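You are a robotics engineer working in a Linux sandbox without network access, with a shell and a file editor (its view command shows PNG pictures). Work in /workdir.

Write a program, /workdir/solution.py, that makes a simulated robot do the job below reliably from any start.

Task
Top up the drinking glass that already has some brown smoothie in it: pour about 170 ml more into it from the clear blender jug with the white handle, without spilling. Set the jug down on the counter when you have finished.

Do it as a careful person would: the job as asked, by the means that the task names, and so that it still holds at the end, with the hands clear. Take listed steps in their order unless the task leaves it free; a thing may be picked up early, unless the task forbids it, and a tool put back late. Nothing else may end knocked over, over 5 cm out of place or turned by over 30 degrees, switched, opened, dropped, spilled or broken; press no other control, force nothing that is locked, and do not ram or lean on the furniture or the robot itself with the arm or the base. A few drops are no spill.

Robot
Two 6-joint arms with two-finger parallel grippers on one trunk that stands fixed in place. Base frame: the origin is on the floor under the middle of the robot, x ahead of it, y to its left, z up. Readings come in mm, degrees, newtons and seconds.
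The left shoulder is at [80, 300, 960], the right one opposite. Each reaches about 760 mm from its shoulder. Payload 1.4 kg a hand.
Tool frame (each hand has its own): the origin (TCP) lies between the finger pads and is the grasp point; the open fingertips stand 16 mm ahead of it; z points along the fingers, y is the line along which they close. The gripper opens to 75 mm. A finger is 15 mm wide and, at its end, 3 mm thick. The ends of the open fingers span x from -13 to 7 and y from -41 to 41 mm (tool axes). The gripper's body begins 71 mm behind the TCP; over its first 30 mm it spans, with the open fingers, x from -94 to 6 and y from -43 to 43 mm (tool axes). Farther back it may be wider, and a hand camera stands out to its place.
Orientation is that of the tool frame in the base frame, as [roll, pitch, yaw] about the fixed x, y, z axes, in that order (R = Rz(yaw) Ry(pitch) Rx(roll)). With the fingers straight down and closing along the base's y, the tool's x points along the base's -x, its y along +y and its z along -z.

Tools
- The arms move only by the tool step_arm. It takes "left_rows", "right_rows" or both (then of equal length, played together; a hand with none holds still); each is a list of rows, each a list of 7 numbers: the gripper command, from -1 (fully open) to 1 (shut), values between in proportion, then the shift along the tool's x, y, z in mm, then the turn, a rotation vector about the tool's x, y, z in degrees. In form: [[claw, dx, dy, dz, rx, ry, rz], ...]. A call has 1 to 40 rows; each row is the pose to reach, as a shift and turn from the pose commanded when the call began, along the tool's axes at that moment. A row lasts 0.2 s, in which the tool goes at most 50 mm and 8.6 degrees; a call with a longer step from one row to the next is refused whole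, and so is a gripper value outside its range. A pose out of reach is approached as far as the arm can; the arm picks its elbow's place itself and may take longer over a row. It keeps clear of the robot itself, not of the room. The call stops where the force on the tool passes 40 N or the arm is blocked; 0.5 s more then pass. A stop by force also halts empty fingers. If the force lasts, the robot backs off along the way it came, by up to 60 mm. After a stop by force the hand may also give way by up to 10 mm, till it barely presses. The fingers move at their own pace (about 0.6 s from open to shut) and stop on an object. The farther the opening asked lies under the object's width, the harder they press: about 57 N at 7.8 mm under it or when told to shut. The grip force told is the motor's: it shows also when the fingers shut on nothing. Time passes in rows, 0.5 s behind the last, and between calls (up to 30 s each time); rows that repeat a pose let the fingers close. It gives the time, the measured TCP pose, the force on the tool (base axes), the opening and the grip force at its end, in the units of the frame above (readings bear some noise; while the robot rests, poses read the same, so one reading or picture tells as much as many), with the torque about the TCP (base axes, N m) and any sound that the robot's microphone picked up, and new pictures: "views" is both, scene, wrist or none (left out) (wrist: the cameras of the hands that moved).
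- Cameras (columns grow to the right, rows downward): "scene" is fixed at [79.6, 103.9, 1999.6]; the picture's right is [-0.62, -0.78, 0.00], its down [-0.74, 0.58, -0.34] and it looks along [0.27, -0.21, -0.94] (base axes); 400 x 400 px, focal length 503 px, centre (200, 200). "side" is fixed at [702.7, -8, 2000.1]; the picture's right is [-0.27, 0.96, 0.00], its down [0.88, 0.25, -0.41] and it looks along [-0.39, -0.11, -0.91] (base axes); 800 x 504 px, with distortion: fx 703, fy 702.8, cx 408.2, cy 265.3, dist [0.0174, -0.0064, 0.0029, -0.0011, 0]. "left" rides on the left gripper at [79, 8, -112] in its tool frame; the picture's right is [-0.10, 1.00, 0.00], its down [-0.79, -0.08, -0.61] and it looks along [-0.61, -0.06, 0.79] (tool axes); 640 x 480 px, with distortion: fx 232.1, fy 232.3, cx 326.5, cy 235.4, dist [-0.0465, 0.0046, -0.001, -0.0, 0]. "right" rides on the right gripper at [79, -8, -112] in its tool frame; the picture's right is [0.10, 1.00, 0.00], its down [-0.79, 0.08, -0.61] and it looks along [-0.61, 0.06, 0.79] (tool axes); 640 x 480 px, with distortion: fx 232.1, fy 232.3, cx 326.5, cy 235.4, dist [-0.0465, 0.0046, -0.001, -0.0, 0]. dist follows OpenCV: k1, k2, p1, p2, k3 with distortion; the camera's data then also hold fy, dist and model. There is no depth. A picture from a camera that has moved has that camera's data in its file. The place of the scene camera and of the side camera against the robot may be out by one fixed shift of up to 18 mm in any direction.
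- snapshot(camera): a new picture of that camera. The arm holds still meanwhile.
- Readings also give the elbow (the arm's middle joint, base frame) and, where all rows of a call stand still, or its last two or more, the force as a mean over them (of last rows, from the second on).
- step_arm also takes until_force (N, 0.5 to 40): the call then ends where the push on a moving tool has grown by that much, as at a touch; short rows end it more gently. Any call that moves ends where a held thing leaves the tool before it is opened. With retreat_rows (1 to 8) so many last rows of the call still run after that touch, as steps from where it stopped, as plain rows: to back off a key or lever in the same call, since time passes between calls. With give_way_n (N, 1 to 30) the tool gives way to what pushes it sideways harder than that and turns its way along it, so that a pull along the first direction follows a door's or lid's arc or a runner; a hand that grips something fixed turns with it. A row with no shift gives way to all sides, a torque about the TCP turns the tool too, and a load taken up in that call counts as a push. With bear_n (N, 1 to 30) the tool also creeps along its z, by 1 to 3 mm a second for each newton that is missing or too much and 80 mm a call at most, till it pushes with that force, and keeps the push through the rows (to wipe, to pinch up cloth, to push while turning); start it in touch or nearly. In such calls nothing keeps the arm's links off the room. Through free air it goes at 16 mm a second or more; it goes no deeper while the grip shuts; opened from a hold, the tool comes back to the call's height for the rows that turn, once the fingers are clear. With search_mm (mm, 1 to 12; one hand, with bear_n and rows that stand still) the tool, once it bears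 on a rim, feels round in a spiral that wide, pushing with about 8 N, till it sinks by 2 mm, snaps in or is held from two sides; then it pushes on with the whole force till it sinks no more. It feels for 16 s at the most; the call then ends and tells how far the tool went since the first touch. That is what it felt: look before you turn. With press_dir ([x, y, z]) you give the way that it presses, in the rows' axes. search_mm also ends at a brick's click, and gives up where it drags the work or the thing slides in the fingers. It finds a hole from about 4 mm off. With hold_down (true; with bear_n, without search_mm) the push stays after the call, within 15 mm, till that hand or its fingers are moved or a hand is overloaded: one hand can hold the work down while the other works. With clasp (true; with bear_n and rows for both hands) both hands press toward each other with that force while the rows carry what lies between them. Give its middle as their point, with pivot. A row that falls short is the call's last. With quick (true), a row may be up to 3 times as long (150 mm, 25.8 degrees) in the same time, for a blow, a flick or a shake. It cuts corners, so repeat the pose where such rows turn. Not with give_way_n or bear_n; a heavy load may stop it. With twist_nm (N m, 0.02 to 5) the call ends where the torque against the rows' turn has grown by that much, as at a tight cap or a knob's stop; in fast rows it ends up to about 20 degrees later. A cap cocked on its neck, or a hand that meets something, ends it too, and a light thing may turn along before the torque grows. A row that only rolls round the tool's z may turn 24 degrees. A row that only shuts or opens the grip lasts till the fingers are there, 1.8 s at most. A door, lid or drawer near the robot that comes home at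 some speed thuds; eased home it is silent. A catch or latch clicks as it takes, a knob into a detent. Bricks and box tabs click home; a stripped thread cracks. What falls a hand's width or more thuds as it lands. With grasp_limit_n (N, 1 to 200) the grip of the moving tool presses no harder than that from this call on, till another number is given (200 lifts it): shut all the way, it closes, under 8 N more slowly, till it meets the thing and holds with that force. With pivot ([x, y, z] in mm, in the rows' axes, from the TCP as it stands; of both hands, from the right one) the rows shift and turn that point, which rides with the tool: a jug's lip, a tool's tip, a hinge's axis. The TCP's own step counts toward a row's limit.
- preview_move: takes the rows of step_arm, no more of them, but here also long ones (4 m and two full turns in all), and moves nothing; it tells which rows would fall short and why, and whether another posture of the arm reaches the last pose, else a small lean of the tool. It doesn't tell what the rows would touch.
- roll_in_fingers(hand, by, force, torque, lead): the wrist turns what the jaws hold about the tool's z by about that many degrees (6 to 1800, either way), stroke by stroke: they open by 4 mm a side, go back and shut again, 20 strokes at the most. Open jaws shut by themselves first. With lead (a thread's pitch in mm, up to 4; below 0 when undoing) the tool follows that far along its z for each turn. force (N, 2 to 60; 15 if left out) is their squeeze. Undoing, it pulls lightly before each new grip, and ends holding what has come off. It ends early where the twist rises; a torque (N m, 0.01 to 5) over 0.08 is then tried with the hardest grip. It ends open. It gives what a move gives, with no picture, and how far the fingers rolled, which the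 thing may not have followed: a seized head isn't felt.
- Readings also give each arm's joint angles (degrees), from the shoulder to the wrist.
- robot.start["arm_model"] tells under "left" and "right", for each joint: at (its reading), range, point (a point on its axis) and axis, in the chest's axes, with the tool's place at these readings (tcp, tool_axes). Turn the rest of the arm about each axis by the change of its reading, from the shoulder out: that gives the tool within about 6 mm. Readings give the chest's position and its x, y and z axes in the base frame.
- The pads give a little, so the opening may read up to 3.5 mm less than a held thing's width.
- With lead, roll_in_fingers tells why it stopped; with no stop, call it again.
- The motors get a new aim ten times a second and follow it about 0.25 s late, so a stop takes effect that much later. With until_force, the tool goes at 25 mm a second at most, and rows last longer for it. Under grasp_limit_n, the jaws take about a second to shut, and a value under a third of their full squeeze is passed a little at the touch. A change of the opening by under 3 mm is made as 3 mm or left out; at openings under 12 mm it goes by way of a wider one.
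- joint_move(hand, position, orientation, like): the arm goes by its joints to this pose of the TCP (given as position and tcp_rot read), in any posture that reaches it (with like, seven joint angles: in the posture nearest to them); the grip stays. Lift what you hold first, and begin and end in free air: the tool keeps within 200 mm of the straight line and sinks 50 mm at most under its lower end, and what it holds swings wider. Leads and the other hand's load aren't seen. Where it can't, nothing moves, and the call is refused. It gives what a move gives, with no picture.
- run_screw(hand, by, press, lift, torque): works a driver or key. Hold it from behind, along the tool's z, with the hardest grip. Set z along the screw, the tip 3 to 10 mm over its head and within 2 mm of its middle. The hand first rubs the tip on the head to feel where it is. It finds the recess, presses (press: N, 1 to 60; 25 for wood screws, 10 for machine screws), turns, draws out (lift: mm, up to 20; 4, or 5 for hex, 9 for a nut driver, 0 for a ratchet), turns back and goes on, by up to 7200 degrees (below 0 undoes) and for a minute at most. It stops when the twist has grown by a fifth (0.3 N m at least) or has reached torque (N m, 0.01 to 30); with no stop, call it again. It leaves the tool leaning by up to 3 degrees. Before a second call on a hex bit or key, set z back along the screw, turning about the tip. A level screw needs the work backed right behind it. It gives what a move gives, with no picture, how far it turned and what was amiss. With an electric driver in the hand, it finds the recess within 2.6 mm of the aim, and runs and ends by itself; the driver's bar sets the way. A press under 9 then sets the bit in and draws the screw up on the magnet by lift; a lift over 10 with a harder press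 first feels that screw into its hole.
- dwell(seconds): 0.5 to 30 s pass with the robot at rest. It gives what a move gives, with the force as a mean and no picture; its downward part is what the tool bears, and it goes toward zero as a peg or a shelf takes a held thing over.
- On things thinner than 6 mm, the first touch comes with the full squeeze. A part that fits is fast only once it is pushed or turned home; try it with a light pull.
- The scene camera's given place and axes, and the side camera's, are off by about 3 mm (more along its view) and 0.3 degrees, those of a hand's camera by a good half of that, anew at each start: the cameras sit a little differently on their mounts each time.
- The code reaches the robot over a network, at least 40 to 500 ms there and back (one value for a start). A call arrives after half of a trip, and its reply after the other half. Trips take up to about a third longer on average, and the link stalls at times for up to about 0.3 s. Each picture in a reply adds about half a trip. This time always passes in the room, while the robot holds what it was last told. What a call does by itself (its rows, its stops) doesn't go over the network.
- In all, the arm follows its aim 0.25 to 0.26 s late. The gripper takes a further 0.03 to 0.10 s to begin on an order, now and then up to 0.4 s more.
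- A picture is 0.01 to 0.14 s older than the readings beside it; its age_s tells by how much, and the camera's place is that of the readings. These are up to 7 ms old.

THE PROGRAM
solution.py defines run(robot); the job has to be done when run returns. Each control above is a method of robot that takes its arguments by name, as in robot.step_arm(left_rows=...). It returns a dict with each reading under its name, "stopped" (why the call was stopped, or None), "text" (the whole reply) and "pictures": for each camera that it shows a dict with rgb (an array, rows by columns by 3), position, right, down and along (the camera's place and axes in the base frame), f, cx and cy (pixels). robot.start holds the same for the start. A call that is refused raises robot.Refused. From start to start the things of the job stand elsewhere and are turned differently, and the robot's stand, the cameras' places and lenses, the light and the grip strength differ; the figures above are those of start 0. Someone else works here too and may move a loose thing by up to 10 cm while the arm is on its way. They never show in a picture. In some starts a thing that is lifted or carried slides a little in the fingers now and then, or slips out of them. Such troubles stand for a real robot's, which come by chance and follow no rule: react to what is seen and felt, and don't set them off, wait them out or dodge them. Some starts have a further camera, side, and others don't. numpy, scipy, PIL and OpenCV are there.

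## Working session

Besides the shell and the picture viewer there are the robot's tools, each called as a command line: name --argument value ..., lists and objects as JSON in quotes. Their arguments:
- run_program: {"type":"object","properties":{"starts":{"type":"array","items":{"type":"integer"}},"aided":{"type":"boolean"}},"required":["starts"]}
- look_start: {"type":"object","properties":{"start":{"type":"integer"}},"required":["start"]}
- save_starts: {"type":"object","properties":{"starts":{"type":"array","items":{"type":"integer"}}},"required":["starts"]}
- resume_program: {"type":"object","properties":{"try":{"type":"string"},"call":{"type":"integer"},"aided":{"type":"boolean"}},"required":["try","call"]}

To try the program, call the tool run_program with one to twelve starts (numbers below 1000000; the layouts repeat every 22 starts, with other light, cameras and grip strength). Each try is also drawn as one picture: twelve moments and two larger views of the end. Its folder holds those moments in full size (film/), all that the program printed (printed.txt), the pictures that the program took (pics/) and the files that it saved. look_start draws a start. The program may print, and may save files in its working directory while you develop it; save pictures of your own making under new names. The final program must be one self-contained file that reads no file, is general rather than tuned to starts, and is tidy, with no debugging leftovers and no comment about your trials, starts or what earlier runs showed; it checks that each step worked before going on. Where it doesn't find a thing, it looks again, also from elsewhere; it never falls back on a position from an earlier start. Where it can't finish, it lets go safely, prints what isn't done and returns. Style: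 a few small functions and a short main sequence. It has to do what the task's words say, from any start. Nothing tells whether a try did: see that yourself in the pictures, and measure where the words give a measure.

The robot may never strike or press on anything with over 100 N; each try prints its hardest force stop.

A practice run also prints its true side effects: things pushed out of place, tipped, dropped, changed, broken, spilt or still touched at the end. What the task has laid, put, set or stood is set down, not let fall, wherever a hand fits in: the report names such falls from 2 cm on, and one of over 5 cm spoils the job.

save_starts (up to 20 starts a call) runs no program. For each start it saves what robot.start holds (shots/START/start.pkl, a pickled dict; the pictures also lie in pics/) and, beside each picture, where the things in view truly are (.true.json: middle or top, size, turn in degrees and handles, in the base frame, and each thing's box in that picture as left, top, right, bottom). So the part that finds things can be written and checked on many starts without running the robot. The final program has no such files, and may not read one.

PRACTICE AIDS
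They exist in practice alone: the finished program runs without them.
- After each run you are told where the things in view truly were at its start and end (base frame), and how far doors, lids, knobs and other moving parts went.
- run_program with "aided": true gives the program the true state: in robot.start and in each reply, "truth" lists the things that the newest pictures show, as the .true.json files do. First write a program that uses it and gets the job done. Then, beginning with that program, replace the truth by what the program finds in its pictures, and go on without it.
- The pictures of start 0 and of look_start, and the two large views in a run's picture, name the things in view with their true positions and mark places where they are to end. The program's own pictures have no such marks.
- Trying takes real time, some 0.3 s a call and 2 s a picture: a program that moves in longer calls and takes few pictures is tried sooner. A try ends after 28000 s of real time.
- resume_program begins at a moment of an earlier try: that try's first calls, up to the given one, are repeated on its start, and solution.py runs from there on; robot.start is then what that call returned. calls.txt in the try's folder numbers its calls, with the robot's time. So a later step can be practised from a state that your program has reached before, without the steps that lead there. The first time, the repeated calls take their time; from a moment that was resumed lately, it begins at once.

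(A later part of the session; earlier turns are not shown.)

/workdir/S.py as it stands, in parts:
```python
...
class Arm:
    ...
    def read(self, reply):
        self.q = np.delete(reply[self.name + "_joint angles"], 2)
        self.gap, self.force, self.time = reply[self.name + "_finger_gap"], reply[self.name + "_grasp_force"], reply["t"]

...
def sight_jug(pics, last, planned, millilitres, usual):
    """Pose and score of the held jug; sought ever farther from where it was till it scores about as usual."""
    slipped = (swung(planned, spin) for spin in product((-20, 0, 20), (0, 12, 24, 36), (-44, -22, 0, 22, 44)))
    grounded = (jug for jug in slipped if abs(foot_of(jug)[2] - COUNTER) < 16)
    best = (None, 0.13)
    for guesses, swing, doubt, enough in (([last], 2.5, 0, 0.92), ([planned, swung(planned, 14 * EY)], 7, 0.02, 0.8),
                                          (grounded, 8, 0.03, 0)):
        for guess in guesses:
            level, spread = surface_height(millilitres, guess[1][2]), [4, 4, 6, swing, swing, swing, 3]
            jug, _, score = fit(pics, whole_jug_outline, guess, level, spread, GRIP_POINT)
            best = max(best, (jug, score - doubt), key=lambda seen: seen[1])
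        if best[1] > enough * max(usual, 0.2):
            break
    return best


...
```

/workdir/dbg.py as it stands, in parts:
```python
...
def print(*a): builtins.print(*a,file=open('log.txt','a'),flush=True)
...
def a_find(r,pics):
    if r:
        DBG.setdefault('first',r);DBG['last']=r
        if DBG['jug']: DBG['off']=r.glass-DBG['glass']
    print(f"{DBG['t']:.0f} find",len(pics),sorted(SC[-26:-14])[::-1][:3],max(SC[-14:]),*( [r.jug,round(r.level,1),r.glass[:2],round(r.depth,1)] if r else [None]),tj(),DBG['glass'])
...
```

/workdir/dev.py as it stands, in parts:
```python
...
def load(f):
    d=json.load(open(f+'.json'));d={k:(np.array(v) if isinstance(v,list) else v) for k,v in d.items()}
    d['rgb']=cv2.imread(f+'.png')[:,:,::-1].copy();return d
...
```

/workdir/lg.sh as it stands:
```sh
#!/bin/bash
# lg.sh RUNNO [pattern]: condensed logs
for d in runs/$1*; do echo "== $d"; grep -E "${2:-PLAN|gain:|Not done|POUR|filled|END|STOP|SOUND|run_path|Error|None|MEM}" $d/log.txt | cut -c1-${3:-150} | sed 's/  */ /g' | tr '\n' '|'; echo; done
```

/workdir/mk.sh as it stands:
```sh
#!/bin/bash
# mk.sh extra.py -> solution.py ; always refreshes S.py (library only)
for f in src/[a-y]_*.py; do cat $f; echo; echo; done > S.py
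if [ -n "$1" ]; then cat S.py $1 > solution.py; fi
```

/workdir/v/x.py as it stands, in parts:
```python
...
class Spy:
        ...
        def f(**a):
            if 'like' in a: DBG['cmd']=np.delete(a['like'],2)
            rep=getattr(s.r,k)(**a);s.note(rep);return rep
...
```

run_program --starts '[20,17,3,1,8,15]' --aided true

```text
start 20: the program ran to its end; ended at 67 s after 74 calls; force stops 0; side effects: none; picture: runs/046_start20/film.png
truly, at the start (base frame, mm): blender jug middle [484.0, -109.0, 1063.0], turned 4.0 degrees; patterned glass middle [556.0, 262.0, 997.0], turned -114.0 degrees; top left drawer middle [574.0, 495.0, 813.0], slid to 0.0 (shut 0.0, open 475.0); pulse button middle [603.0, 590.0, 986.0], slid to -0.0 (shut 0.0, open 4.0); spinach leaf middle [643.0, -363.0, 960.0], turned -101.0 degrees; spinach leaf middle [656.0, -486.0, 958.0], turned -124.0 degrees; dish cloth middle [465.0, -828.0, 941.0], its own corners [[350.0, -784.0, 941.0], [351.0, -785.0, 943.0], [569.0, -769.0, 943.0], [569.0, -767.0, 941.0]], 52% lying open
truly, at the end (base frame, mm): blender jug middle [446.0, -91.0, 1063.0], turned -11.0 degrees; patterned glass middle [556.0, 262.0, 997.0], turned -114.0 degrees; spinach leaf middle [643.0, -363.0, 960.0], turned -101.0 degrees
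truly, parts that move: top left drawer slides from 0 (shut) to 475 (open) mm: 0 at the start, 0 to 0 on the way, 0 at the end; pulse button slides from 0 (shut) to 4 (open) mm: -0 at the start, -0 to -0 on the way, -0 at the end

start 17: the program ran to its end; ended at 70 s after 69 calls; force stops 0; side effects: none; picture: runs/046_start17/film.png
truly, at the start (base frame, mm): blender jug middle [554.0, -248.0, 1063.0], turned 96.0 degrees; patterned glass middle [562.0, 20.0, 997.0], turned 63.0 degrees; top left drawer middle [674.0, 395.0, 813.0], slid to 0.0 (shut 0.0, open 475.0); right counter cupboard door middle [477.0, -429.0, 530.0], turned to 0.0 degrees (shut 0.0, open 108.0); second left drawer middle [674.0, 395.0, 662.0], slid to 0.0 (shut 0.0, open 475.0)
truly, at the end (base frame, mm): blender jug middle [563.0, -236.0, 1063.0], turned 102.0 degrees; patterned glass middle [562.0, 20.0, 997.0], turned 63.0 degrees
truly, parts that move: top left drawer slides from 0 (shut) to 475 (open) mm: 0 at the start, 0 to 0 on the way, 0 at the end; right counter cupboard door turns from 0 (shut) to 108 (open) degrees: 0 at the start, 0 to 0 on the way, 0 at the end; second left drawer slides from 0 (shut) to 475 (open) mm: 0 at the start, 0 to 0 on the way, 0 at the end

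start 3: the program ran to its end; ended at 86 s after 82 calls; force stops 0; side effects: none; picture: runs/046_start3/film.png
truly, at the start (base frame, mm): blender jug middle [521.0, -297.0, 1063.0], turned 124.0 degrees; patterned glass middle [547.0, 56.0, 997.0], turned -136.0 degrees; pulse button middle [653.0, 490.0, 986.0], slid to -0.0 (shut 0.0, open 4.0); top left drawer middle [624.0, 395.0, 813.0], slid to 0.0 (shut 0.0, open 475.0); blender speed dial middle [647.0, 550.0, 993.0], turned to 0.0 degrees (shut 0.0, open 135.0)
truly, at the end (base frame, mm): blender jug middle [537.0, -177.0, 1063.0], turned 103.0 degrees; patterned glass middle [547.0, 56.0, 997.0], turned -136.0 degrees
truly, parts that move: pulse button slides from 0 (shut) to 4 (open) mm: -0 at the start, -0 to -0 on the way, -0 at the end; top left drawer slides from 0 (shut) to 475 (open) mm: 0 at the start, 0 to 0 on the way, 0 at the end; blender speed dial turns from 0 (shut) to 135 (open) degrees: 0 at the start, 0 to 0 on the way, 0 at the end

start 1: the program ran to its end; ended at 127 s after 131 calls; force stops 0; side effects: none; picture: runs/046_start1/film.png
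truly, at the start (base frame, mm): blender jug middle [455.0, -89.0, 1063.0], turned -155.0 degrees; patterned glass middle [515.0, 88.0, 997.0], turned -16.0 degrees; pulse button middle [603.0, 490.0, 986.0], slid to -0.0 (shut 0.0, open 4.0); top left drawer middle [574.0, 395.0, 813.0], slid to 0.0 (shut 0.0, open 475.0); blender speed dial middle [597.0, 550.0, 993.0], turned to 0.0 degrees (shut 0.0, open 135.0); blender base middle [697.0, 525.0, 1005.0], turned -90.0 degrees
truly, at the end (base frame, mm): blender jug middle [357.0, -24.0, 1063.0], turned -43.0 degrees; patterned glass middle [515.0, 88.0, 997.0], turned -16.0 degrees
truly, parts that move: pulse button slides from 0 (shut) to 4 (open) mm: -0 at the start, -0 to -0 on the way, -0 at the end; top left drawer slides from 0 (shut) to 475 (open) mm: 0 at the start, 0 to 0 on the way, 0 at the end; blender speed dial turns from 0 (shut) to 135 (open) degrees: 0 at the start, 0 to 0 on the way, 0 at the end

start 8: the program ran to its end; ended at 102 s after 124 calls; force stops 0; side effects: none; picture: runs/046_start8/film.png
truly, at the start (base frame, mm): blender jug middle [572.0, -111.0, 1063.0], turned 115.0 degrees; patterned glass middle [646.0, 198.0, 997.0], turned 170.0 degrees; top left drawer middle [674.0, 445.0, 813.0], slid to 0.0 (shut 0.0, open 475.0); right counter cupboard door middle [477.0, -379.0, 530.0], turned to 0.0 degrees (shut 0.0, open 108.0)
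truly, at the end (base frame, mm): blender jug middle [519.0, -35.0, 1063.0], turned 100.0 degrees; patterned glass middle [646.0, 198.0, 997.0], turned 170.0 degrees
truly, parts that move: top left drawer slides from 0 (shut) to 475 (open) mm: 0 at the start, 0 to 0 on the way, 0 at the end; right counter cupboard door turns from 0 (shut) to 108 (open) degrees: 0 at the start, 0 to 0 on the way, 0 at the end

start 15: the program ran to its end; ended at 74 s after 82 calls; force stops 0; side effects: none; picture: runs/046_start15/film.png
truly, at the start (base frame, mm): blender jug middle [559.0, -155.0, 1063.0], turned 85.0 degrees; patterned glass middle [513.0, 59.0, 997.0], turned 89.0 degrees; top left drawer middle [624.0, 445.0, 813.0], slid to 0.0 (shut 0.0, open 475.0); pulse button middle [653.0, 540.0, 986.0], slid to -0.0 (shut 0.0, open 4.0)
truly, at the end (base frame, mm): blender jug middle [581.0, -175.0, 1063.0], turned 106.0 degrees; patterned glass middle [513.0, 59.0, 997.0], turned 89.0 degrees
truly, parts that move: top left drawer slides from 0 (shut) to 475 (open) mm: 0 at the start, 0 to 0 on the way, 0 at the end; pulse button slides from 0 (shut) to 4 (open) mm: -0 at the start, -0 to -0 on the way, -0 at the end
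```

```bash
cd /workdir; ./lg.sh 046 "PLAN|EMU|gain:|Not done|END|STOP|SOUND|run_path|Error|None" 90
```

```text
== runs/046_start1
PLAN L- p25 s-10 turn -96 (4.99) [0. 0.]|PLAN R- p10 s0 POUR 0 (2.99) |EMU at 6 30.6 4.9|Looking again: the jug has slid in the fingers|117 find 3 [0.4, 0.29, 0.29] 0.35 None true yaw -43.0 tilt 0 [357.0, -24.0, 1063.0] [515. |PLAN R- p10 s0 POUR 0 (2.62) |END 125.3 glass +-1 jug -9|
== runs/046_start15
PLAN R+ p10 s0 POUR 90 (2.11) |EMU at 7 0.0 0.1|63 sight None [0.04, 0.04, 0.07] true yaw 106.0 tilt 0 [581.0, -175.0, 1063.0]|66 sight None [0.04, 0.04, 0.07] true yaw 106.0 tilt 0 [581.0, -175.0, 1063.0]|Looking again: test ends|PLAN R+ p10 s0 POUR 90 (2.11) |END 72.1 glass +-0 jug --6|
== runs/046_start17
PLAN R+ p10 s0 POUR 80 (2.00) | STOPPED 52.9 stopped in row 1 (right hand): the arm was blocked (hand on something outsi| STOPPED 56.0 stopped in row 4 (right hand): the arm was blocked; the commanded pose is n| STOPPED 57.0 stopped (right hand): the held thing left the tool; the commanded pose is n|Looking again: the right arm did not get there: stopped (right hand): the held thing left |PLAN R+ p10 s0 POUR 80 (2.00) |END 68.9 glass +-1 jug -0|
== runs/046_start20
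PLAN L+ p10 s0 POUR 40 (2.85) | STOPPED 41.1 stopped in row 1 (left hand): the arm was blocked (hand on something outsid|EMU at 4 34.8 2.9| STOPPED 51.1 stopped in row 4 (left hand): the arm was blocked; the commanded pose is no|Looking again: the jug has slid in the fingers|PLAN L+ p10 s0 POUR 40 (3.04) |END 65.8 glass +-1 jug --1|
== runs/046_start3
PLAN R+ p10 s0 POUR 80 (2.11) |EMU at 7 0.0 28.2|71 sight None [0.04, 0.08, 0.1] true yaw 103.0 tilt 0 [537.0, -177.0, 1063.0]|74 sight None [0.05, 0.09, 0.11] true yaw 103.0 tilt 0 [537.0, -177.0, 1063.0]|77 sight None [0.05, 0.08, 0.1] true yaw 103.0 tilt 0 [537.0, -177.0, 1063.0]|Looking again: the jug is not to be seen in the fingers|PLAN R+ p10 s0 POUR 80 (2.05) |END 84.2 glass +-1 jug --6|
== runs/046_start8
PLAN R+ p10 s25 turn 55 (4.21) [0. 0.]|PLAN L+ p10 s0 POUR 40 (2.98) |EMU at 6 0.0 0.1|93 sight None [0.05, 0.07, 0.08] true yaw 100.0 tilt 0 [519.0, -35.0, 1063.0]|94 sight None [0.05, 0.07, 0.09] true yaw 100.0 tilt 0 [519.0, -35.0, 1063.0]|96 sight None [0.05, 0.08, 0.09] true yaw 100.0 tilt 0 [519.0, -35.0, 1063.0]|Looking again: the jug is not to be seen in the fingers|PLAN L+ p3 s0 POUR 30 (3.45) |END 101.2 glass +1 jug -2|
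```

```bash
cd /workdir; rm -rf src_bak7; cp -r src src_bak7; sed -i "s/DBG.setdefault('first',r)/DBG.setdefault('first',r)/" dbg.py; ./mk.sh dbg.py; python -c "import solution"; cat amt.py; python -c "
for s in (14001,15102,16203,17304,18405,19506,20607,21708,22809,23910,25011,26112): print(s%22,end=' ')"
```

```text
import sys,glob,re,numpy as np
np.set_printoptions(precision=1,suppress=True,linewidth=200)
A=[]
for d in sorted(sum([glob.glob(f'runs/{a}*') for a in sys.argv[1:]],[])):
    s=open(d+'/log.txt').read();m=re.search(r'POUR brim \S+ have (\d+) goal (\d+)',s);f=re.search(r'filled \S+ ml (\d+)',s);e=re.search(r'glass \+(\d+) jug -(\d+)',s)
    if not(m and f and e) or '039_start5' in d or d[5:8]=='041' and int(e[1])>190: continue
    ml=[int(x) for x in re.findall(r' ml (\d+) tilt',s)]
    A.append([ml[0],int(m[1]),int(m[2]),int(f[1]),int(e[1]),int(e[2])]);
    if len(sys.argv)<3: print(d[5:],A[-1],ml[-6:])
A=np.array(A,float);first,have,goal,filled,g,j=A.T;print(len(A),A.mean(0),A.std(0))
for n,x in dict(own=filled-have,own_first=filled-first,survey=filled-goal+170,const=filled-100,glass=g).items(): print(n,'vs jug',(x-j).mean().round(1),(x-j).std().round(1),'vs glass',(x-g).mean().round(1),(x-g).std().round(1))
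print('overshoot',(filled-goal).mean(),(filled-goal).std())
9 10 11 12 13 14 15 16 17 18 19 20 
```

run_program --starts '[14001,15102,16203,17304,18405,19506,20607,21708,22809,23910,25011,26112]' --aided true

```text
start 14001: the program ran to its end; ended at 240 s after 354 calls; force stops 0; side effects: none; picture: runs/047_start14001/film.png
truly, at the start (base frame, mm): blender jug middle [499.0, -82.0, 1063.0], turned -173.0 degrees; patterned glass middle [642.0, 155.0, 997.0], turned -49.0 degrees; top left drawer middle [574.0, 495.0, 813.0], slid to 0.0 (shut 0.0, open 475.0); spinach leaf middle [643.0, -363.0, 960.0], turned -101.0 degrees; spinach leaf middle [656.0, -486.0, 958.0], turned -124.0 degrees; pulse button middle [603.0, 590.0, 986.0], slid to -0.0 (shut 0.0, open 4.0); dish cloth middle [465.0, -828.0, 941.0], its own corners [[350.0, -784.0, 941.0], [351.0, -785.0, 943.0], [569.0, -769.0, 943.0], [569.0, -767.0, 941.0]], 52% lying open
truly, at the end (base frame, mm): blender jug middle [502.0, -70.0, 1063.0], turned -145.0 degrees; patterned glass middle [642.0, 155.0, 997.0], turned -49.0 degrees; spinach leaf middle [643.0, -363.0, 960.0], turned -101.0 degrees
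truly, parts that move: top left drawer slides from 0 (shut) to 475 (open) mm: 0 at the start, 0 to 0 on the way, 0 at the end; pulse button slides from 0 (shut) to 4 (open) mm: -0 at the start, -0 to -0 on the way, -0 at the end; blender speed dial turns from 0 (shut) to 135 (open) degrees: 0 at the start, 0 to 0 on the way, 0 at the end; drive coupling turns from 0 (shut) to 360 (open) degrees: 0 at the start, 0 to 0 on the way, 0 at the end

start 15102: the program ran to its end; ended at 170 s after 298 calls; force stops 0; side effects: none; picture: runs/047_start15102/film.png
truly, at the start (base frame, mm): blender jug middle [489.0, -174.0, 1063.0], turned 2.0 degrees; patterned glass middle [557.0, 82.0, 997.0], turned -6.0 degrees; top left drawer middle [624.0, 445.0, 813.0], slid to 0.0 (shut 0.0, open 475.0); pulse button middle [653.0, 540.0, 986.0], slid to -0.0 (shut 0.0, open 4.0)
truly, at the end (base frame, mm): blender jug middle [487.0, -171.0, 1063.0], turned 5.0 degrees; patterned glass middle [557.0, 82.0, 997.0], turned -6.0 degrees
truly, parts that move: top left drawer slides from 0 (shut) to 475 (open) mm: 0 at the start, 0 to 0 on the way, 0 at the end; pulse button slides from 0 (shut) to 4 (open) mm: -0 at the start, -0 to -0 on the way, -0 at the end

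start 16203: the program ran to its end; ended at 305 s after 506 calls; force stops 0; side effects: none; picture: runs/047_start16203/film.png
truly, at the start (base frame, mm): blender jug middle [435.0, -259.0, 1063.0], turned -4.0 degrees; patterned glass middle [638.0, 80.0, 997.0], turned -23.0 degrees; pulse button middle [603.0, 490.0, 986.0], slid to -0.0 (shut 0.0, open 4.0); top left drawer middle [574.0, 395.0, 813.0], slid to 0.0 (shut 0.0, open 475.0); blender speed dial middle [597.0, 550.0, 993.0], turned to 0.0 degrees (shut 0.0, open 135.0); spinach leaf middle [643.0, -463.0, 960.0], turned -101.0 degrees; blender base middle [697.0, 525.0, 1005.0], turned -90.0 degrees
truly, at the end (base frame, mm): blender jug middle [440.0, -291.0, 1063.0], turned 2.0 degrees; patterned glass middle [638.0, 80.0, 997.0], turned -23.0 degrees; pulse button middle [603.0, 490.0, 986.0], slid to -0.0 (shut 0.0, open 4.0)
truly, parts that move: pulse button slides from 0 (shut) to 4 (open) mm: -0 at the start, -0 to -0 on the way, -0 at the end; top left drawer slides from 0 (shut) to 475 (open) mm: 0 at the start, 0 to 0 on the way, 0 at the end; blender speed dial turns from 0 (shut) to 135 (open) degrees: 0 at the start, 0 to 0 on the way, 0 at the end; drive coupling turns from 0 (shut) to 360 (open) degrees: 0 at the start, 0 to 0 on the way, 0 at the end

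start 17304: the program ran to its end; ended at 185 s after 289 calls; force stops 0; side effects: none; picture: runs/047_start17304/film.png
truly, at the start (base frame, mm): blender jug middle [615.0, -85.0, 1063.0], turned 15.0 degrees; patterned glass middle [547.0, 169.0, 997.0], turned 123.0 degrees; top left drawer middle [624.0, 445.0, 813.0], slid to 0.0 (shut 0.0, open 475.0); pulse button middle [653.0, 540.0, 986.0], slid to -0.0 (shut 0.0, open 4.0)
truly, at the end (base frame, mm): blender jug middle [608.0, -85.0, 1063.0], turned 15.0 degrees; patterned glass middle [547.0, 169.0, 997.0], turned 123.0 degrees
truly, parts that move: top left drawer slides from 0 (shut) to 475 (open) mm: 0 at the start, 0 to 0 on the way, 0 at the end; pulse button slides from 0 (shut) to 4 (open) mm: -0 at the start, -0 to -0 on the way, -0 at the end

start 18405: the program ran to its end; ended at 226 s after 298 calls; force stops 0; side effects: none; picture: runs/047_start18405/film.png
truly, at the start (base frame, mm): blender jug middle [560.0, -232.0, 1063.0], turned -11.0 degrees; patterned glass middle [595.0, -14.0, 997.0], turned -81.0 degrees; top left drawer middle [624.0, 445.0, 813.0], slid to 0.0 (shut 0.0, open 475.0); pulse button middle [653.0, 540.0, 986.0], slid to -0.0 (shut 0.0, open 4.0)
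truly, at the end (base frame, mm): blender jug middle [577.0, -285.0, 1063.0], turned 39.0 degrees; patterned glass middle [595.0, -14.0, 997.0], turned -81.0 degrees
truly, parts that move: top left drawer slides from 0 (shut) to 475 (open) mm: 0 at the start, 0 to 0 on the way, 0 at the end; pulse button slides from 0 (shut) to 4 (open) mm: -0 at the start, -0 to -0 on the way, -0 at the end

start 19506: the program ran to its end; ended at 218 s after 358 calls; force stops 0; side effects: none; picture: runs/047_start19506/film.png
truly, at the start (base frame, mm): blender jug middle [594.0, -164.0, 1063.0], turned -105.0 degrees; patterned glass middle [587.0, 124.0, 997.0], turned -7.0 degrees; top left drawer middle [624.0, 445.0, 813.0], slid to 0.0 (shut 0.0, open 475.0); pulse button middle [653.0, 540.0, 986.0], slid to -0.0 (shut 0.0, open 4.0)
truly, at the end (base frame, mm): blender jug middle [545.0, -122.0, 1063.0], turned -97.0 degrees; patterned glass middle [587.0, 124.0, 997.0], turned -7.0 degrees
truly, parts that move: top left drawer slides from 0 (shut) to 475 (open) mm: 0 at the start, 0 to 0 on the way, 0 at the end; pulse button slides from 0 (shut) to 4 (open) mm: -0 at the start, -0 to -0 on the way, -0 at the end; blender speed dial turns from 0 (shut) to 135 (open) degrees: 0 at the start, 0 to 0 on the way, 0 at the end; drive coupling turns from 0 (shut) to 360 (open) degrees: 0 at the start, 0 to 0 on the way, 0 at the end

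start 20607: the program ran to its end; ended at 128 s after 250 calls; force stops 0; side effects: none; picture: runs/047_start20607/film.png
truly, at the start (base frame, mm): blender jug middle [559.0, -155.0, 1063.0], turned 85.0 degrees; patterned glass middle [513.0, 59.0, 997.0], turned 89.0 degrees; top left drawer middle [624.0, 445.0, 813.0], slid to 0.0 (shut 0.0, open 475.0); pulse button middle [653.0, 540.0, 986.0], slid to -0.0 (shut 0.0, open 4.0)
truly, at the end (base frame, mm): blender jug middle [559.0, -154.0, 1063.0], turned 84.0 degrees; patterned glass middle [513.0, 59.0, 997.0], turned 89.0 degrees
truly, parts that move: top left drawer slides from 0 (shut) to 475 (open) mm: 0 at the start, 0 to 0 on the way, 0 at the end; pulse button slides from 0 (shut) to 4 (open) mm: -0 at the start, -0 to -0 on the way, -0 at the end

start 21708: the program ran to its end; ended at 195 s after 269 calls; force stops 0; side effects: none; picture: runs/047_start21708/film.png
truly, at the start (base frame, mm): blender jug middle [511.0, -63.0, 1063.0], turned -2.0 degrees; patterned glass middle [672.0, 222.0, 997.0], turned 171.0 degrees; top left drawer middle [624.0, 495.0, 813.0], slid to 0.0 (shut 0.0, open 475.0)
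truly, at the end (base frame, mm): blender jug middle [515.0, -55.0, 1063.0], turned 3.0 degrees; patterned glass middle [672.0, 222.0, 997.0], turned 171.0 degrees
truly, parts that move: top left drawer slides from 0 (shut) to 475 (open) mm: 0 at the start, 0 to 0 on the way, 0 at the end

start 22809: the program ran to its end; ended at 185 s after 252 calls; force stops 0; side effects: none; picture: runs/047_start22809/film.png
truly, at the start (base frame, mm): blender jug middle [554.0, -248.0, 1063.0], turned 96.0 degrees; patterned glass middle [562.0, 20.0, 997.0], turned 63.0 degrees; top left drawer middle [674.0, 395.0, 813.0], slid to 0.0 (shut 0.0, open 475.0); right counter cupboard door middle [477.0, -429.0, 530.0], turned to 0.0 degrees (shut 0.0, open 108.0); second left drawer middle [674.0, 395.0, 662.0], slid to 0.0 (shut 0.0, open 475.0)
truly, at the end (base frame, mm): blender jug middle [561.0, -246.0, 1063.0], turned 98.0 degrees; patterned glass middle [562.0, 20.0, 997.0], turned 63.0 degrees
truly, parts that move: top left drawer slides from 0 (shut) to 475 (open) mm: 0 at the start, 0 to 0 on the way, 0 at the end; right counter cupboard door turns from 0 (shut) to 108 (open) degrees: 0 at the start, 0 to 0 on the way, 0 at the end; second left drawer slides from 0 (shut) to 475 (open) mm: 0 at the start, 0 to 0 on the way, 0 at the end

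start 23910: the program ran to its end; ended at 270 s after 303 calls; force stops 0; side effects: none; picture: runs/047_start23910/film.png
truly, at the start (base frame, mm): blender jug middle [492.0, -135.0, 1063.0], turned 74.0 degrees; patterned glass middle [646.0, 254.0, 997.0], turned 111.0 degrees; top left drawer middle [624.0, 495.0, 813.0], slid to 0.0 (shut 0.0, open 475.0)
truly, at the end (base frame, mm): blender jug middle [490.0, -127.0, 1063.0], turned 72.0 degrees; patterned glass middle [646.0, 254.0, 997.0], turned 111.0 degrees
truly, parts that move: top left drawer slides from 0 (shut) to 475 (open) mm: 0 at the start, 0 to 0 on the way, 0 at the end

start 25011: the program ran to its end; ended at 237 s after 288 calls; force stops 0; side effects: none; picture: runs/047_start25011/film.png
truly, at the start (base frame, mm): blender jug middle [550.0, -117.0, 1063.0], turned 7.0 degrees; patterned glass middle [524.0, 96.0, 997.0], turned -57.0 degrees; pulse button middle [603.0, 490.0, 986.0], slid to -0.0 (shut 0.0, open 4.0); top left drawer middle [574.0, 395.0, 813.0], slid to 0.0 (shut 0.0, open 475.0); blender speed dial middle [597.0, 550.0, 993.0], turned to 0.0 degrees (shut 0.0, open 135.0); spinach leaf middle [643.0, -463.0, 960.0], turned -101.0 degrees; spinach leaf middle [656.0, -586.0, 958.0], turned -124.0 degrees
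truly, at the end (base frame, mm): blender jug middle [556.0, -114.0, 1063.0], turned 9.0 degrees; patterned glass middle [524.0, 96.0, 997.0], turned -57.0 degrees; pulse button middle [603.0, 490.0, 986.0], slid to -0.0 (shut 0.0, open 4.0)
truly, parts that move: pulse button slides from 0 (shut) to 4 (open) mm: -0 at the start, -0 to -0 on the way, -0 at the end; top left drawer slides from 0 (shut) to 475 (open) mm: 0 at the start, 0 to 0 on the way, 0 at the end; blender speed dial turns from 0 (shut) to 135 (open) degrees: 0 at the start, 0 to 0 on the way, 0 at the end

start 26112: the program ran to its end; ended at 185 s after 289 calls; force stops 0; side effects: none; picture: runs/047_start26112/film.png
truly, at the start (base frame, mm): blender jug middle [484.0, -109.0, 1063.0], turned 4.0 degrees; patterned glass middle [556.0, 262.0, 997.0], turned -114.0 degrees; top left drawer middle [574.0, 495.0, 813.0], slid to 0.0 (shut 0.0, open 475.0); pulse button middle [603.0, 590.0, 986.0], slid to -0.0 (shut 0.0, open 4.0); spinach leaf middle [643.0, -363.0, 960.0], turned -101.0 degrees; spinach leaf middle [656.0, -486.0, 958.0], turned -124.0 degrees; dish cloth middle [465.0, -828.0, 941.0], its own corners [[350.0, -784.0, 941.0], [351.0, -785.0, 943.0], [569.0, -769.0, 943.0], [569.0, -767.0, 941.0]], 52% lying open
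truly, at the end (base frame, mm): blender jug middle [475.0, -102.0, 1063.0], turned 5.0 degrees; patterned glass middle [556.0, 262.0, 997.0], turned -114.0 degrees; spinach leaf middle [643.0, -363.0, 960.0], turned -101.0 degrees
truly, parts that move: top left drawer slides from 0 (shut) to 475 (open) mm: 0 at the start, 0 to 0 on the way, 0 at the end; pulse button slides from 0 (shut) to 4 (open) mm: -0 at the start, -0 to -0 on the way, -0 at the end
```

```bash
cd /workdir; ./lg.sh 047 "PLAN|gain:|Not done|POUR|filled|END|STOP|SOUND|run_path|Error|None" 80; python amt.py 047
```

```text
== runs/047_start14001
PLAN L- p10 s-10 turn -144 (4.85) [0. 0.]|PLAN L- p10 s0 POUR -60 (3.09) |139 POUR brim 67.5 have 106 goal 277|192 filled 86.3 ml 280|END 239.0 glass +169 jug -161|
== runs/047_start15102
PLAN L+ p10 s0 POUR 20 (2.80) |88 POUR brim 66.5 have 103 goal 276|138 filled 85.0 ml 275|END 168.6 glass +171 jug -166|
== runs/047_start16203
PLAN L+ p10 s0 POUR 20 (2.72) |Looking again: the jug has slid in the fingers|PLAN L+ p10 s0 POUR 30 (2.75) |Looking again: the left arm did not get there: it found no way there; nothing mo|PLAN L+ p10 s0 POUR 30 (2.73) |Looking again: the jug has slid in the fingers|PLAN L+ p3 s0 POUR 20 (2.83) |219 POUR brim 70.0 have 105 goal 275|269 filled 87.1 ml 284|END 303.8 glass +173 jug -168|
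== runs/047_start17304
PLAN L+ p10 s0 POUR 30 (3.08) |92 POUR brim 68.5 have 108 goal 278|147 filled 87.0 ml 283|END 183.6 glass +171 jug -166|
== runs/047_start18405
PLAN R+ p15 s85 turn 49 (3.63) [0. 0.]|PLAN R+ p10 s0 POUR 80 (2.35) |131 POUR brim 67.5 have 107 goal 277|194 filled 89.7 ml 295|END 224.8 glass +185 jug -166|
== runs/047_start19506
PLAN L- p10 s0 turn -110 (4.95) [-60. 50.]|PLAN L- p3 s0 POUR -50 (3.92) |126 POUR brim 68.0 have 105 goal 275|173 filled 85.5 ml 277|END 216.9 glass +163 jug -155|
== runs/047_start20607
PLAN R+ p10 s0 POUR 90 (2.11) |63 POUR brim 67.5 have 112 goal 283|108 filled 86.7 ml 282|END 126.7 glass +173 jug -161|
== runs/047_start21708
PLAN L+ p10 s0 POUR 40 (3.02) |94 POUR brim 68.0 have 105 goal 277|159 filled 86.4 ml 281|END 193.4 glass +183 jug -171|
== runs/047_start22809
PLAN R+ p10 s0 POUR 80 (1.99) |94 POUR brim 68.0 have 106 goal 277|156 filled 87.1 ml 284|END 183.6 glass +172 jug -164|
== runs/047_start23910
PLAN L+ p3 s0 POUR 30 (3.16) |130 POUR brim 68.5 have 110 goal 278|208 filled 88.0 ml 288|END 267.4 glass +182 jug -177|
== runs/047_start25011
PLAN L+ p10 s0 POUR 20 (3.01) |114 POUR brim 70.0 have 107 goal 278|189 filled 86.6 ml 282|END 234.8 glass +167 jug -162|
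== runs/047_start26112
PLAN L+ p10 s0 POUR 40 (2.84) |94 POUR brim 68.0 have 109 goal 277|148 filled 86.1 ml 280|END 183.2 glass +173 jug -166|
047_start14001 [106, 106, 277, 280, 169, 161] [137, 155, 180, 192, 205, 216]
047_start15102 [106, 103, 276, 275, 171, 166] [147, 164, 176, 194, 210, 241]
047_start16203 [105, 105, 275, 284, 173, 168] [172, 182, 197, 211, 238, 247]
047_start17304 [108, 108, 278, 283, 171, 166] [119, 141, 162, 176, 187, 209]
047_start18405 [107, 107, 277, 295, 185, 166] [121, 135, 158, 180, 199, 219]
047_start19506 [106, 105, 275, 277, 163, 155] [138, 156, 173, 192, 211, 229]
047_start20607 [113, 112, 283, 282, 173, 161] [147, 164, 178, 191, 203, 249]
047_start21708 [106, 105, 277, 281, 183, 171] [138, 167, 187, 206, 224, 245]
047_start22809 [106, 106, 277, 284, 172, 164] [113, 131, 153, 172, 189, 211]
047_start23910 [109, 110, 278, 288, 182, 177] [146, 172, 199, 222, 229, 253]
047_start25011 [108, 107, 278, 282, 167, 162] [127, 144, 168, 193, 212, 228]
047_start26112 [108, 109, 277, 280, 173, 166] [149, 161, 178, 194, 213, 224]
12 [107.3 106.9 277.3 282.6 173.5 165.2] [2.1 2.4 2.  4.9 6.3 5.3]
own vs jug 10.4 5.6 vs glass 2.2 4.9
own_first vs jug 10.0 5.6 vs glass 1.8 4.9
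survey vs jug 10.0 5.6 vs glass 1.8 5.0
const vs jug 17.3 5.5 vs glass 9.1 4.5
glass vs jug 8.2 4.1 vs glass 0.0 0.0
overshoot 5.25 5.035292113340264
```

```bash
cd /workdir; grep -v "^[0-9.]* lip" runs/047_start16203/log.txt | cut -c1-170 | head -70
```

```text
4 find 3 [0.41, 0.29, 0.26] 0.5 [ 465.1 -268.    -4.1] 94.5 [644.4  72.7] 41.0 true yaw -4.0 tilt 0 [435.0, -259.0, 1063.0] [638.  80. 940.]
PLAN L+ p10 s0 POUR 20 (2.72) 
14 inspect [0.42, 0.42, 0.26, 0.26, 0.24, 0.49]
26 reach [0.54, 0.54, 0.52, 0.53, 0.54, 0.54] [ 458.6 -258.5  939.7] true yaw -4.0 tilt 0 [435.0, -259.0, 1063.0]
32 check [0.16, 0.25, 0.25] gap 16.0 [1.2 1.5 5.9] [ 10.    0.9 -17.1] err [-2.1  8.   0.9] [ 2.2  0.6 -0.1] 12
35 check [0.27] gap 15.8 [ 1.7 -0.2 10. ] [ 14.3   1.7 -12.8] err [-4.3  0.4 -0.6] [-0.1  0.   0.6] 4
38 check [0.3] gap 15.8 [ 2.6 -0.4  8.4] [ 15.7   1.8 -12.3] err [-3.6  1.2 -0.1] [ 0.2  0.4 -0.2] 2
40 check [0.3] gap 15.8 [ 2.6 -0.6  5.4] [ 17.6   3.1 -11.8] err [-6.3 -0.3  1. ] [ 0.7  1.  -1.3] 2
42 check [0.3] gap 15.8 [ 3.1 -1.   6.4] [ 17.3   2.2 -11.5] err [-5.3 -1.2  1.3] [ 0.2  0.7 -0.8] 2
44 check [0.32] gap 15.8 [ 3.3 -1.1  6.5] [17.9  1.4 -9.4] err [-5.2  1.   2.3] [ 1.  -0.5 -0.3] 1
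46 check [0.32] gap 15.8 [ 2.  -0.8  8.4] [18.6  1.5 -8.8] err [-2.6  1.6  0.1] [0.3 0.1 0.2] 0
49 check [0.29, 0.22, 0.22] gap 15.8 [ 2.3 -0.5  7.5] [19.2  2.2 -8.6] err [-3.7  0.4 -0.1] [0.  0.3 0.2] 0
52 check [0.28] gap 15.8 [ 1.4 -0.5  6. ] [19.   2.5 -8.4] err [-4.5  2.1 -0.5] [0.3 0.8 0.2] 0
54 check [0.32] gap 15.7 [ 3.4 -0.1  6. ] [18.9 -0.3 -7.7] err [-3.6  0.2  0.1] [ 0.  -0.7  0.9] 0
Looking again: the jug has slid in the fingers
65 find 3 [0.34, 0.24, 0.23] 0.5 [ 465.8 -265.6   -3.4] 94.3 [644.1  72.6] 40.8 true yaw -4.0 tilt 0 [435.0, -257.0, 1063.0] [638.  80. 940.]
PLAN L+ p10 s0 POUR 30 (2.75) 
73 inspect [0.36, 0.36, 0.23, 0.22, 0.23, 0.42]
Looking again: the left arm did not get there: it found no way there; nothing moved
89 find 3 [0.4, 0.28, 0.28] 0.41 [ 465.6 -265.3   -3. ] 94.3 [644.2  72.8] 41.7 true yaw -4.0 tilt 0 [435.0, -257.0, 1063.0] [638.  80. 940.]
PLAN L+ p10 s0 POUR 30 (2.73) 
98 inspect [0.39, 0.39, 0.27, 0.25, 0.26, 0.37]
110 reach [0.5, 0.5, 0.5, 0.51, 0.51, 0.51] [ 461.6 -261.3  940.6] true yaw -4.0 tilt 0 [435.0, -257.0, 1063.0]
116 check [28, 0.21, 0.21, 0.23] gap 16.2 [ 2.9 14.7 10.3] [-22.6   1.5  21.9] err [ -7.1 -39.9  -0.2] [-25.8   1.5  27.7] 6
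119 check [0.22] gap 16.2 [ 5.2 15.2 13.3] [-22.3  -1.   22.9] err [ -0.7 -37.9  -0. ] [-25.3  -1.   28.7] 6
121 check [0.22] gap 16.2 [ 5.3 15.  13.5] [-22.3  -1.1  22.7] err [ -0.3 -38.3   0.1] [-25.3  -1.2  28.6] 6
125 check [0.16, 0.2, 0.19] gap 15.8 [ 0.7 -1.5 12.5] [ 8.2 -2.6 -2. ] err [ 2.1  4.2 -2.8] [ 1.8 -1.2  0. ] 6
128 check [0.19] gap 16.0 [2.8 1.5 7.2] [ 5.9 -1.1 -2.8] err [-1.4  1.7 -3.4] [-0.1  0.3 -0. ] 5
Looking again: the jug has slid in the fingers
137 find 3 [0.37, 0.27, 0.24] 0.49 [ 466.  -297.8    1.6] 94.7 [644.3  73.2] 40.8 true yaw 1.0 tilt 0 [435.0, -291.0, 1063.0] [638.  80. 940.]
PLAN L+ p3 s0 POUR 20 (2.83) 
146 inspect [0.38, 0.38, 0.25, 0.23, 0.22, 0.48]
158 reach [0.52, 0.52, 0.51, 0.52, 0.52, 0.52] [ 462.3 -290.   941.9] true yaw 1.0 tilt 0 [435.0, -291.0, 1063.0]
164 check [0.22, 0.21, 0.21] gap 16.0 [ 1.8  2.6 12.1] [ 3.6 -0.7 -1.2] err [-0.8  0.6 -1.3] [ 0.6 -0.7  0.6] 5
167 check [0.23] gap 16.0 [ 0.7  1.8 12.3] [ 3.6  1.1 -1.5] err [-4.3 -1.3 -1.9] [-0.4  1.   0.7] 2
170 check [0.27] gap 16.0 [ 4.4  1.1 12.9] [ 3.9  0.2 -1.5] err [-2.8 -2.2 -2.4] [-0.5 -0.2  0.7] 1
173 check [0.29] gap 16.0 [ 6.2  0.8 10.9] [ 3.2  1.  -1.3] err [-6.6 -4.1 -1.5] [-0.8  0.7  0.3] 0
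175 check [0.28] gap 16.0 [ 3.9 -0.1  9. ] [ 3.6  1.5 -0.8] err [-5.6  1.2 -2. ] [1.1 0.8 0.1] 1
177 check [0.29] gap 16.0 [ 4.7  1.  10.7] [ 3.8  0.3 -1.1] err [-2.9 -0.9 -2. ] [ 0.7 -0.2  0.2] 1
180 check [0.28] gap 16.0 [ 2.7 -0.7 10.2] [ 3.9  0.2 -1.1] err [-2.  -2.8 -0.6] [-0.1 -0.2 -0.2] 0
182 check [0.28] gap 16.0 [ 3.1 -1.3  8.4] [ 4.1  0.1 -1.5] err [-1.9 -1.1 -0.1] [ 0.3 -0.4 -0.5] 0
184 check [0.26] gap 16.0 [ 3.1 -1.2  8.8] [ 4.7 -0.1 -2.2] err [-1.3 -1.1 -0.7] [ 0.8 -0.4 -1.3] 0
186 check [0.26] gap 16.0 [ 3.  -1.1  8.3] [ 4.9 -0.7 -2.1] err [0.5 1.  0.7] [ 0.9 -1.2 -0.8] 1
189 check [0.25] gap 16.0 [ 3.1 -1.1  7.7] [ 5.2 -1.2 -2.2] err [1.9 2.7 1.3] [ 1.6 -2.  -1.2] 2
219 POUR brim 70.0 have 105 goal 275
250 check [0.22] gap 15.8 [ 2.8 -0.3  3.4] [ 3.7 -1.4 -1.8] err [-2.  -4.1  5. ] [-0.1 -0.2 -1.6] 70
252 check [0.24] gap 15.8 [ 2.5 -0.3  3.1] [ 3.8 -1.1 -2.5] err [-2.  -6.9  5. ] [-0.5  0.2 -2.3] 62
255 check [0.22, 0.22, 0.12] gap 15.8 [ 1.6 -1.3  2.1] [ 2.4 -0.3 -2.3] err [ -2.7 -10.6   5.9] [-1.9  0.7 -1.7] 51
257 check [0.18, 0.17, 0.15] gap 15.8 [ 1.7 -1.1  2.4] [ 2.1 -0.3 -2.6] err [-4.4 -8.   4.1] [-0.3  0.8 -2.4] 40
260 check [0.18, 0.18, 0.15] gap 15.8 [ 1.8 -0.2  2.1] [ 2.4 -0.3 -1.5] err [-2.3 -9.9  2.8] [-2.   0.4 -0.6] 31
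262 check [0.21] gap 15.8 [ 1.8 -0.6  4.4] [ 2.2 -1.2 -2.4] err [ 0.5 -8.3  1.8] [-1.1 -0.6 -1.7] 20
265 check [0.26] gap 15.8 [ 2.4 -1.8  3.9] [ 3.8 -0.6 -2.1] err [-4.4 -2.9  2.1] [ 0.8 -0.1 -1.8] 11
269 filled 87.1 ml 284
270 check [0.29] gap 15.8 [ 2.4 -0.1  3.1] [ 3.9 -0.2 -0.5] err [-5.3 -1.5  0.3] [0.7 0.  0.2] 1
272 check [0.28] gap 15.8 [2.5 1.  5. ] [ 4.7 -0.4 -1.2] err [-2.5 -0.7  0.3] [ 0.7 -0.3  0.1] 0
274 check [0.3] gap 15.8 [2.6 0.9 5. ] [ 4.6 -0.7 -1.2] err [-3.3 -1.2 -0.2] [ 0.9 -0.3 -0.2] 1
277 check [0.32] gap 15.8 [2.8 0.2 4.8] [ 4.4 -0.5 -1.4] err [-2.8 -1.4 -0.1] [ 1.  -0.3 -0.9] 1
279 check [0.32] gap 15.8 [2.6 0.1 4.2] [ 4.1  0.2 -1.2] err [-4.1 -2.7 -0.2] [ 0.2  0.2 -0.2] 1
281 check [0.32] gap 15.8 [2.2 0.8 8. ] [ 4.6 -0.8 -0.9] err [-2.3 -1.9 -0.8] [ 0.5 -0.5  0.2] 0
284 check [0.31] gap 15.8 [2.2 0.7 5.7] [ 3.9  0.  -0.3] err [-4.3 -5.9 -0.6] [-1.8  0.3  1.1] 1
286 check [0.31] gap 15.8 [2.8 0.5 7.6] [ 4.3  0.1 -1.2] err [-4.5 -4.9 -1.1] [-0.9  0.2 -0.1] 1
288 check [0.3] gap 15.8 [ 2.6  0.8 11.1] [ 5.  -1.  -1.1] err [-0.6 -0.1 -1.8] [ 0.6 -1.3  0.1] 0
291 check [0.27, 0.27, 0.27] gap 15.8 [1.7 1.6 8.6] [ 5.4 -0.1 -1.4] err [-3.2  0.7 -1.4] [ 1.  -0.  -0.4] 1
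297 check [0.27] gap 15.8 [1.6 0.6 5.5] [ 5.4 -0.5 -1.2] err [-4.6 -0.4 -1.8] [ 1.   0.3 -0.5] 1
304 find 3 [0.37, 0.27, 0.23] 0.52 [ 470.7 -296.6    2.6] 74.6 [644.1  73.7] 85.7 true yaw 2.0 tilt 0 [440.0, -291.0, 1063.0] [638.  80. 940.]
Done: about 173 ml poured into the glass, and the jug stands on the counter.
END 303.8 glass +173 jug -168
MEM 352
```

```bash
cd /workdir; grep -E "(check|sight None|lip) \[[0-9]+," runs/04[4-7]*/log.txt | cut -c6-170 | sed 's/  */ /g; s/log.txt//' | head -50
```

```text
045_start0/:56 check [28, 0.28, 0.29, 0.3] gap 19.2 [ 1.1 11.9 23.2] [ 28.5 -6.2 -27.1] err [-1.4 -6.8 0.8] [0.1 1.5 0.4] 15
045_start12/:45 check [29, 0.28, 0.28, 0.28] gap 17.7 [ 6.4 -0.8 14.2] [ 35.8 11.7 -47.2] err [-8.3 2.6 1.9] [-0.8 1.5 -1.7] 21
045_start17/:73 check [25, 0.2, 0.21, 0.21] gap 0.0 [ 0.9 -4.6 -2.9] [ 4.1 9.9 30.8] err [ 35.4 -15.7 4.3] [-16.9 16.8 6.1] 0
045_start20/:64 sight None [7, 0.07, 0.07, 0.08] true yaw 23.0 tilt 88 [446.0, -255.0, 990.0]
045_start3/:87 check [22, 0.17, 0.17, 0.18] gap 0.7 [1.8 8.9 3.3] [27.3 22. 29.1] err [ 6.7 -15. -4.4] [-6.4 14.6 0. ] 9
046_start1/:96 check [34, 0.2, 0.22, 0.25] gap 18.0 [ -0.4 -16.3 24.1] [-20.4 1.1 18.4] err [-3. 4.6 0.1] [-0.2 1. -0.7] 15
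046_start17/:58 check [29, 0.17, 0.18, 0.19] gap 0.0 [-4.1 -6.8 10.9] [-14. 18.7 16.5] err [ 34.7 -20.2 16.2] [-21.7 15.3 1.8] 0
047_start14001/:193 check [26, 0.22, 0.22, 0.23] gap 16.3 [ 1.9 -2.7 1.8] [ 0.4 0.1 -1.7] err [-6.1 2.3 2. ] [-1.5 0.6 -0.5] 1
047_start16203/:116 check [28, 0.21, 0.21, 0.23] gap 16.2 [ 2.9 14.7 10.3] [-22.6 1.5 21.9] err [ -7.1 -39.9 -0.2] [-25.8 1.5 27.7] 6
047_start19506/:174 check [28, 0.22, 0.22, 0.22] gap 16.2 [ 0.9 -2.7 2.6] [-2.1 -0.4 -2.8] err [-2.6 1.1 2.1] [-1. -0.2 -0.5] 1
047_start21708/:160 check [26, 0.2, 0.2, 0.2] gap 16.2 [3.7 6.1 5.2] [ 3.5 -2.5 1.4] err [2.2 4.4 5.1] [ 1. -2.3 1.6] 1
047_start23910/:209 check [26, 0.2, 0.21, 0.21] gap 16.1 [-0.2 -0.4 11.7] [ 2.3 0.7 -1.9] err [-6.9 3.1 -6.7] [ 2.8 0.9 -1.1] 2
```

```bash
cd /workdir; cat > p40.py <<'E'
import pickle,glob,sys,numpy as np,itertools
for d in sorted(glob.glob('runs/04[4-7]*')):
    try: F,_=pickle.load(open(d+'/rec.pkl','rb'))
    except Exception as e: continue
    for t,g in itertools.groupby(F,key=lambda f:f['t']):
        g=[f for f in g if f['outline']=='whole_jug_outline' and len(f['args'])==2]
        if len(g)>3: s=[round(float(f['result'][2]),3) for f in g];print(d[5:],t,s[:3],max(s[3:]))
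E
python p40.py; grep -E "check|sight" runs/044*/log.txt | head -5 | cut -c1-150
```

```text
044_start9920 38.1 [0.101, 0.108, 0.115] 0.322
045_start0 55.6 [0.167, 0.184, 0.183] 0.298
045_start12 45.3 [0.121, 0.061, 0.095] 0.285
045_start17 73.2 [0.134, 0.116, 0.115] 0.209
045_start20 64.1 [0.038, 0.06, 0.06] 0.076
045_start3 86.7 [0.08, 0.073, 0.051] 0.18
046_start1 96.4 [0.129, 0.122, 0.121] 0.247
046_start17 58.2 [0.127, 0.158, 0.151] 0.187
047_start14001 192.6 [0.224, 0.219, 0.226] 0.223
047_start16203 115.6 [0.199, 0.2, 0.201] 0.229
047_start16203 198.1 [0.25, 0.256, 0.244] 0.249
047_start16203 203.6 [0.194, 0.19, 0.156] 0.197
047_start17304 92.3 [0.229, 0.232, 0.177] 0.229
047_start19506 174.5 [0.22, 0.221, 0.218] 0.218
047_start21708 93.9 [0.181, 0.18, 0.113] 0.182
047_start21708 160.1 [0.181, 0.179, 0.198] 0.196
047_start23910 209.2 [0.201, 0.202, 0.208] 0.208
047_start26112 71.0 [0.21, 0.214, 0.215] 0.213
38 check [0.1, 0.11, 0.11, 0.09, 0.12, 0.11, 0.12, 0.12, 0.12, 0.12, 0.22, 0.16, 0.07, 0.14] gap 33.3 [-0.7 10.8 16.8] [ 23.5  20.1 -51.2] err [-20.  
38 check [0.32] gap 33.3 [-3.4 16.5 25.8] [ 27.4  16.  -48.6] err [-2.7  6.8  1.6] [ 0.1  0.4 -0.7] 24
44 check [0.29, 0.11, 0.1] gap 16.8 [-5.7 10.2 15.5] [  4.4   5.3 -56.1] err [-4.7  2.6  0.4] [-1.3 -0.1 -0.4] 4
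```

```bash
cd /workdir; sed -i 's/(grounded, 8, 0.03, 0)/(grounded, 8, 0.07, 0)/' src/g_act.py; ./mk.sh; cat mk.sh; python - <<'E'
import ast,re,collections
s=open('S.py').read();t=ast.parse(s)
names=collections.Counter(re.findall(r'[A-Za-z_]\w*',re.sub(r'""".*?"""','',s,flags=re.S)))
print('once:',[n for n,c in names.items() if c==1 and re.search(r'(def |class |^|, |self\.|import )'+n+r'\b( =|\(|,|$)',s,flags=re.M) and not re.search(r'\.'+n+r'\(',s)][:80])
print(len(s.splitlines()),max(map(len,s.splitlines())),sum(len(l)>120 for l in s.splitlines()))
F=[(n.end_lineno-n.lineno+1,n.name) for n in ast.walk(t) if isinstance(n,ast.FunctionDef)];print(len(F),sorted(F)[-12:])
E
python -m pyflakes S.py 2>&1 | head
```

```text
#!/bin/bash
# mk.sh extra.py -> solution.py ; always refreshes S.py (library only)
for f in src/[a-y]_*.py; do cat $f; echo; echo; done > S.py
if [ -n "$1" ]; then cat S.py $1 > solution.py; fi
once: ['OPEN', 'run']
1206 121 2
137 [(14, 'use_jug'), (15, 'reach_handle'), (16, 'go'), (16, 'next_step'), (16, 'pour'), (17, 'fill_glass'), (19, 'column_map'), (19, 'route'), (19, 'run'), (20, 'best_plan'), (20, 'register'), (25, 'fit')]
python3.13: No module named pyflakes
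```

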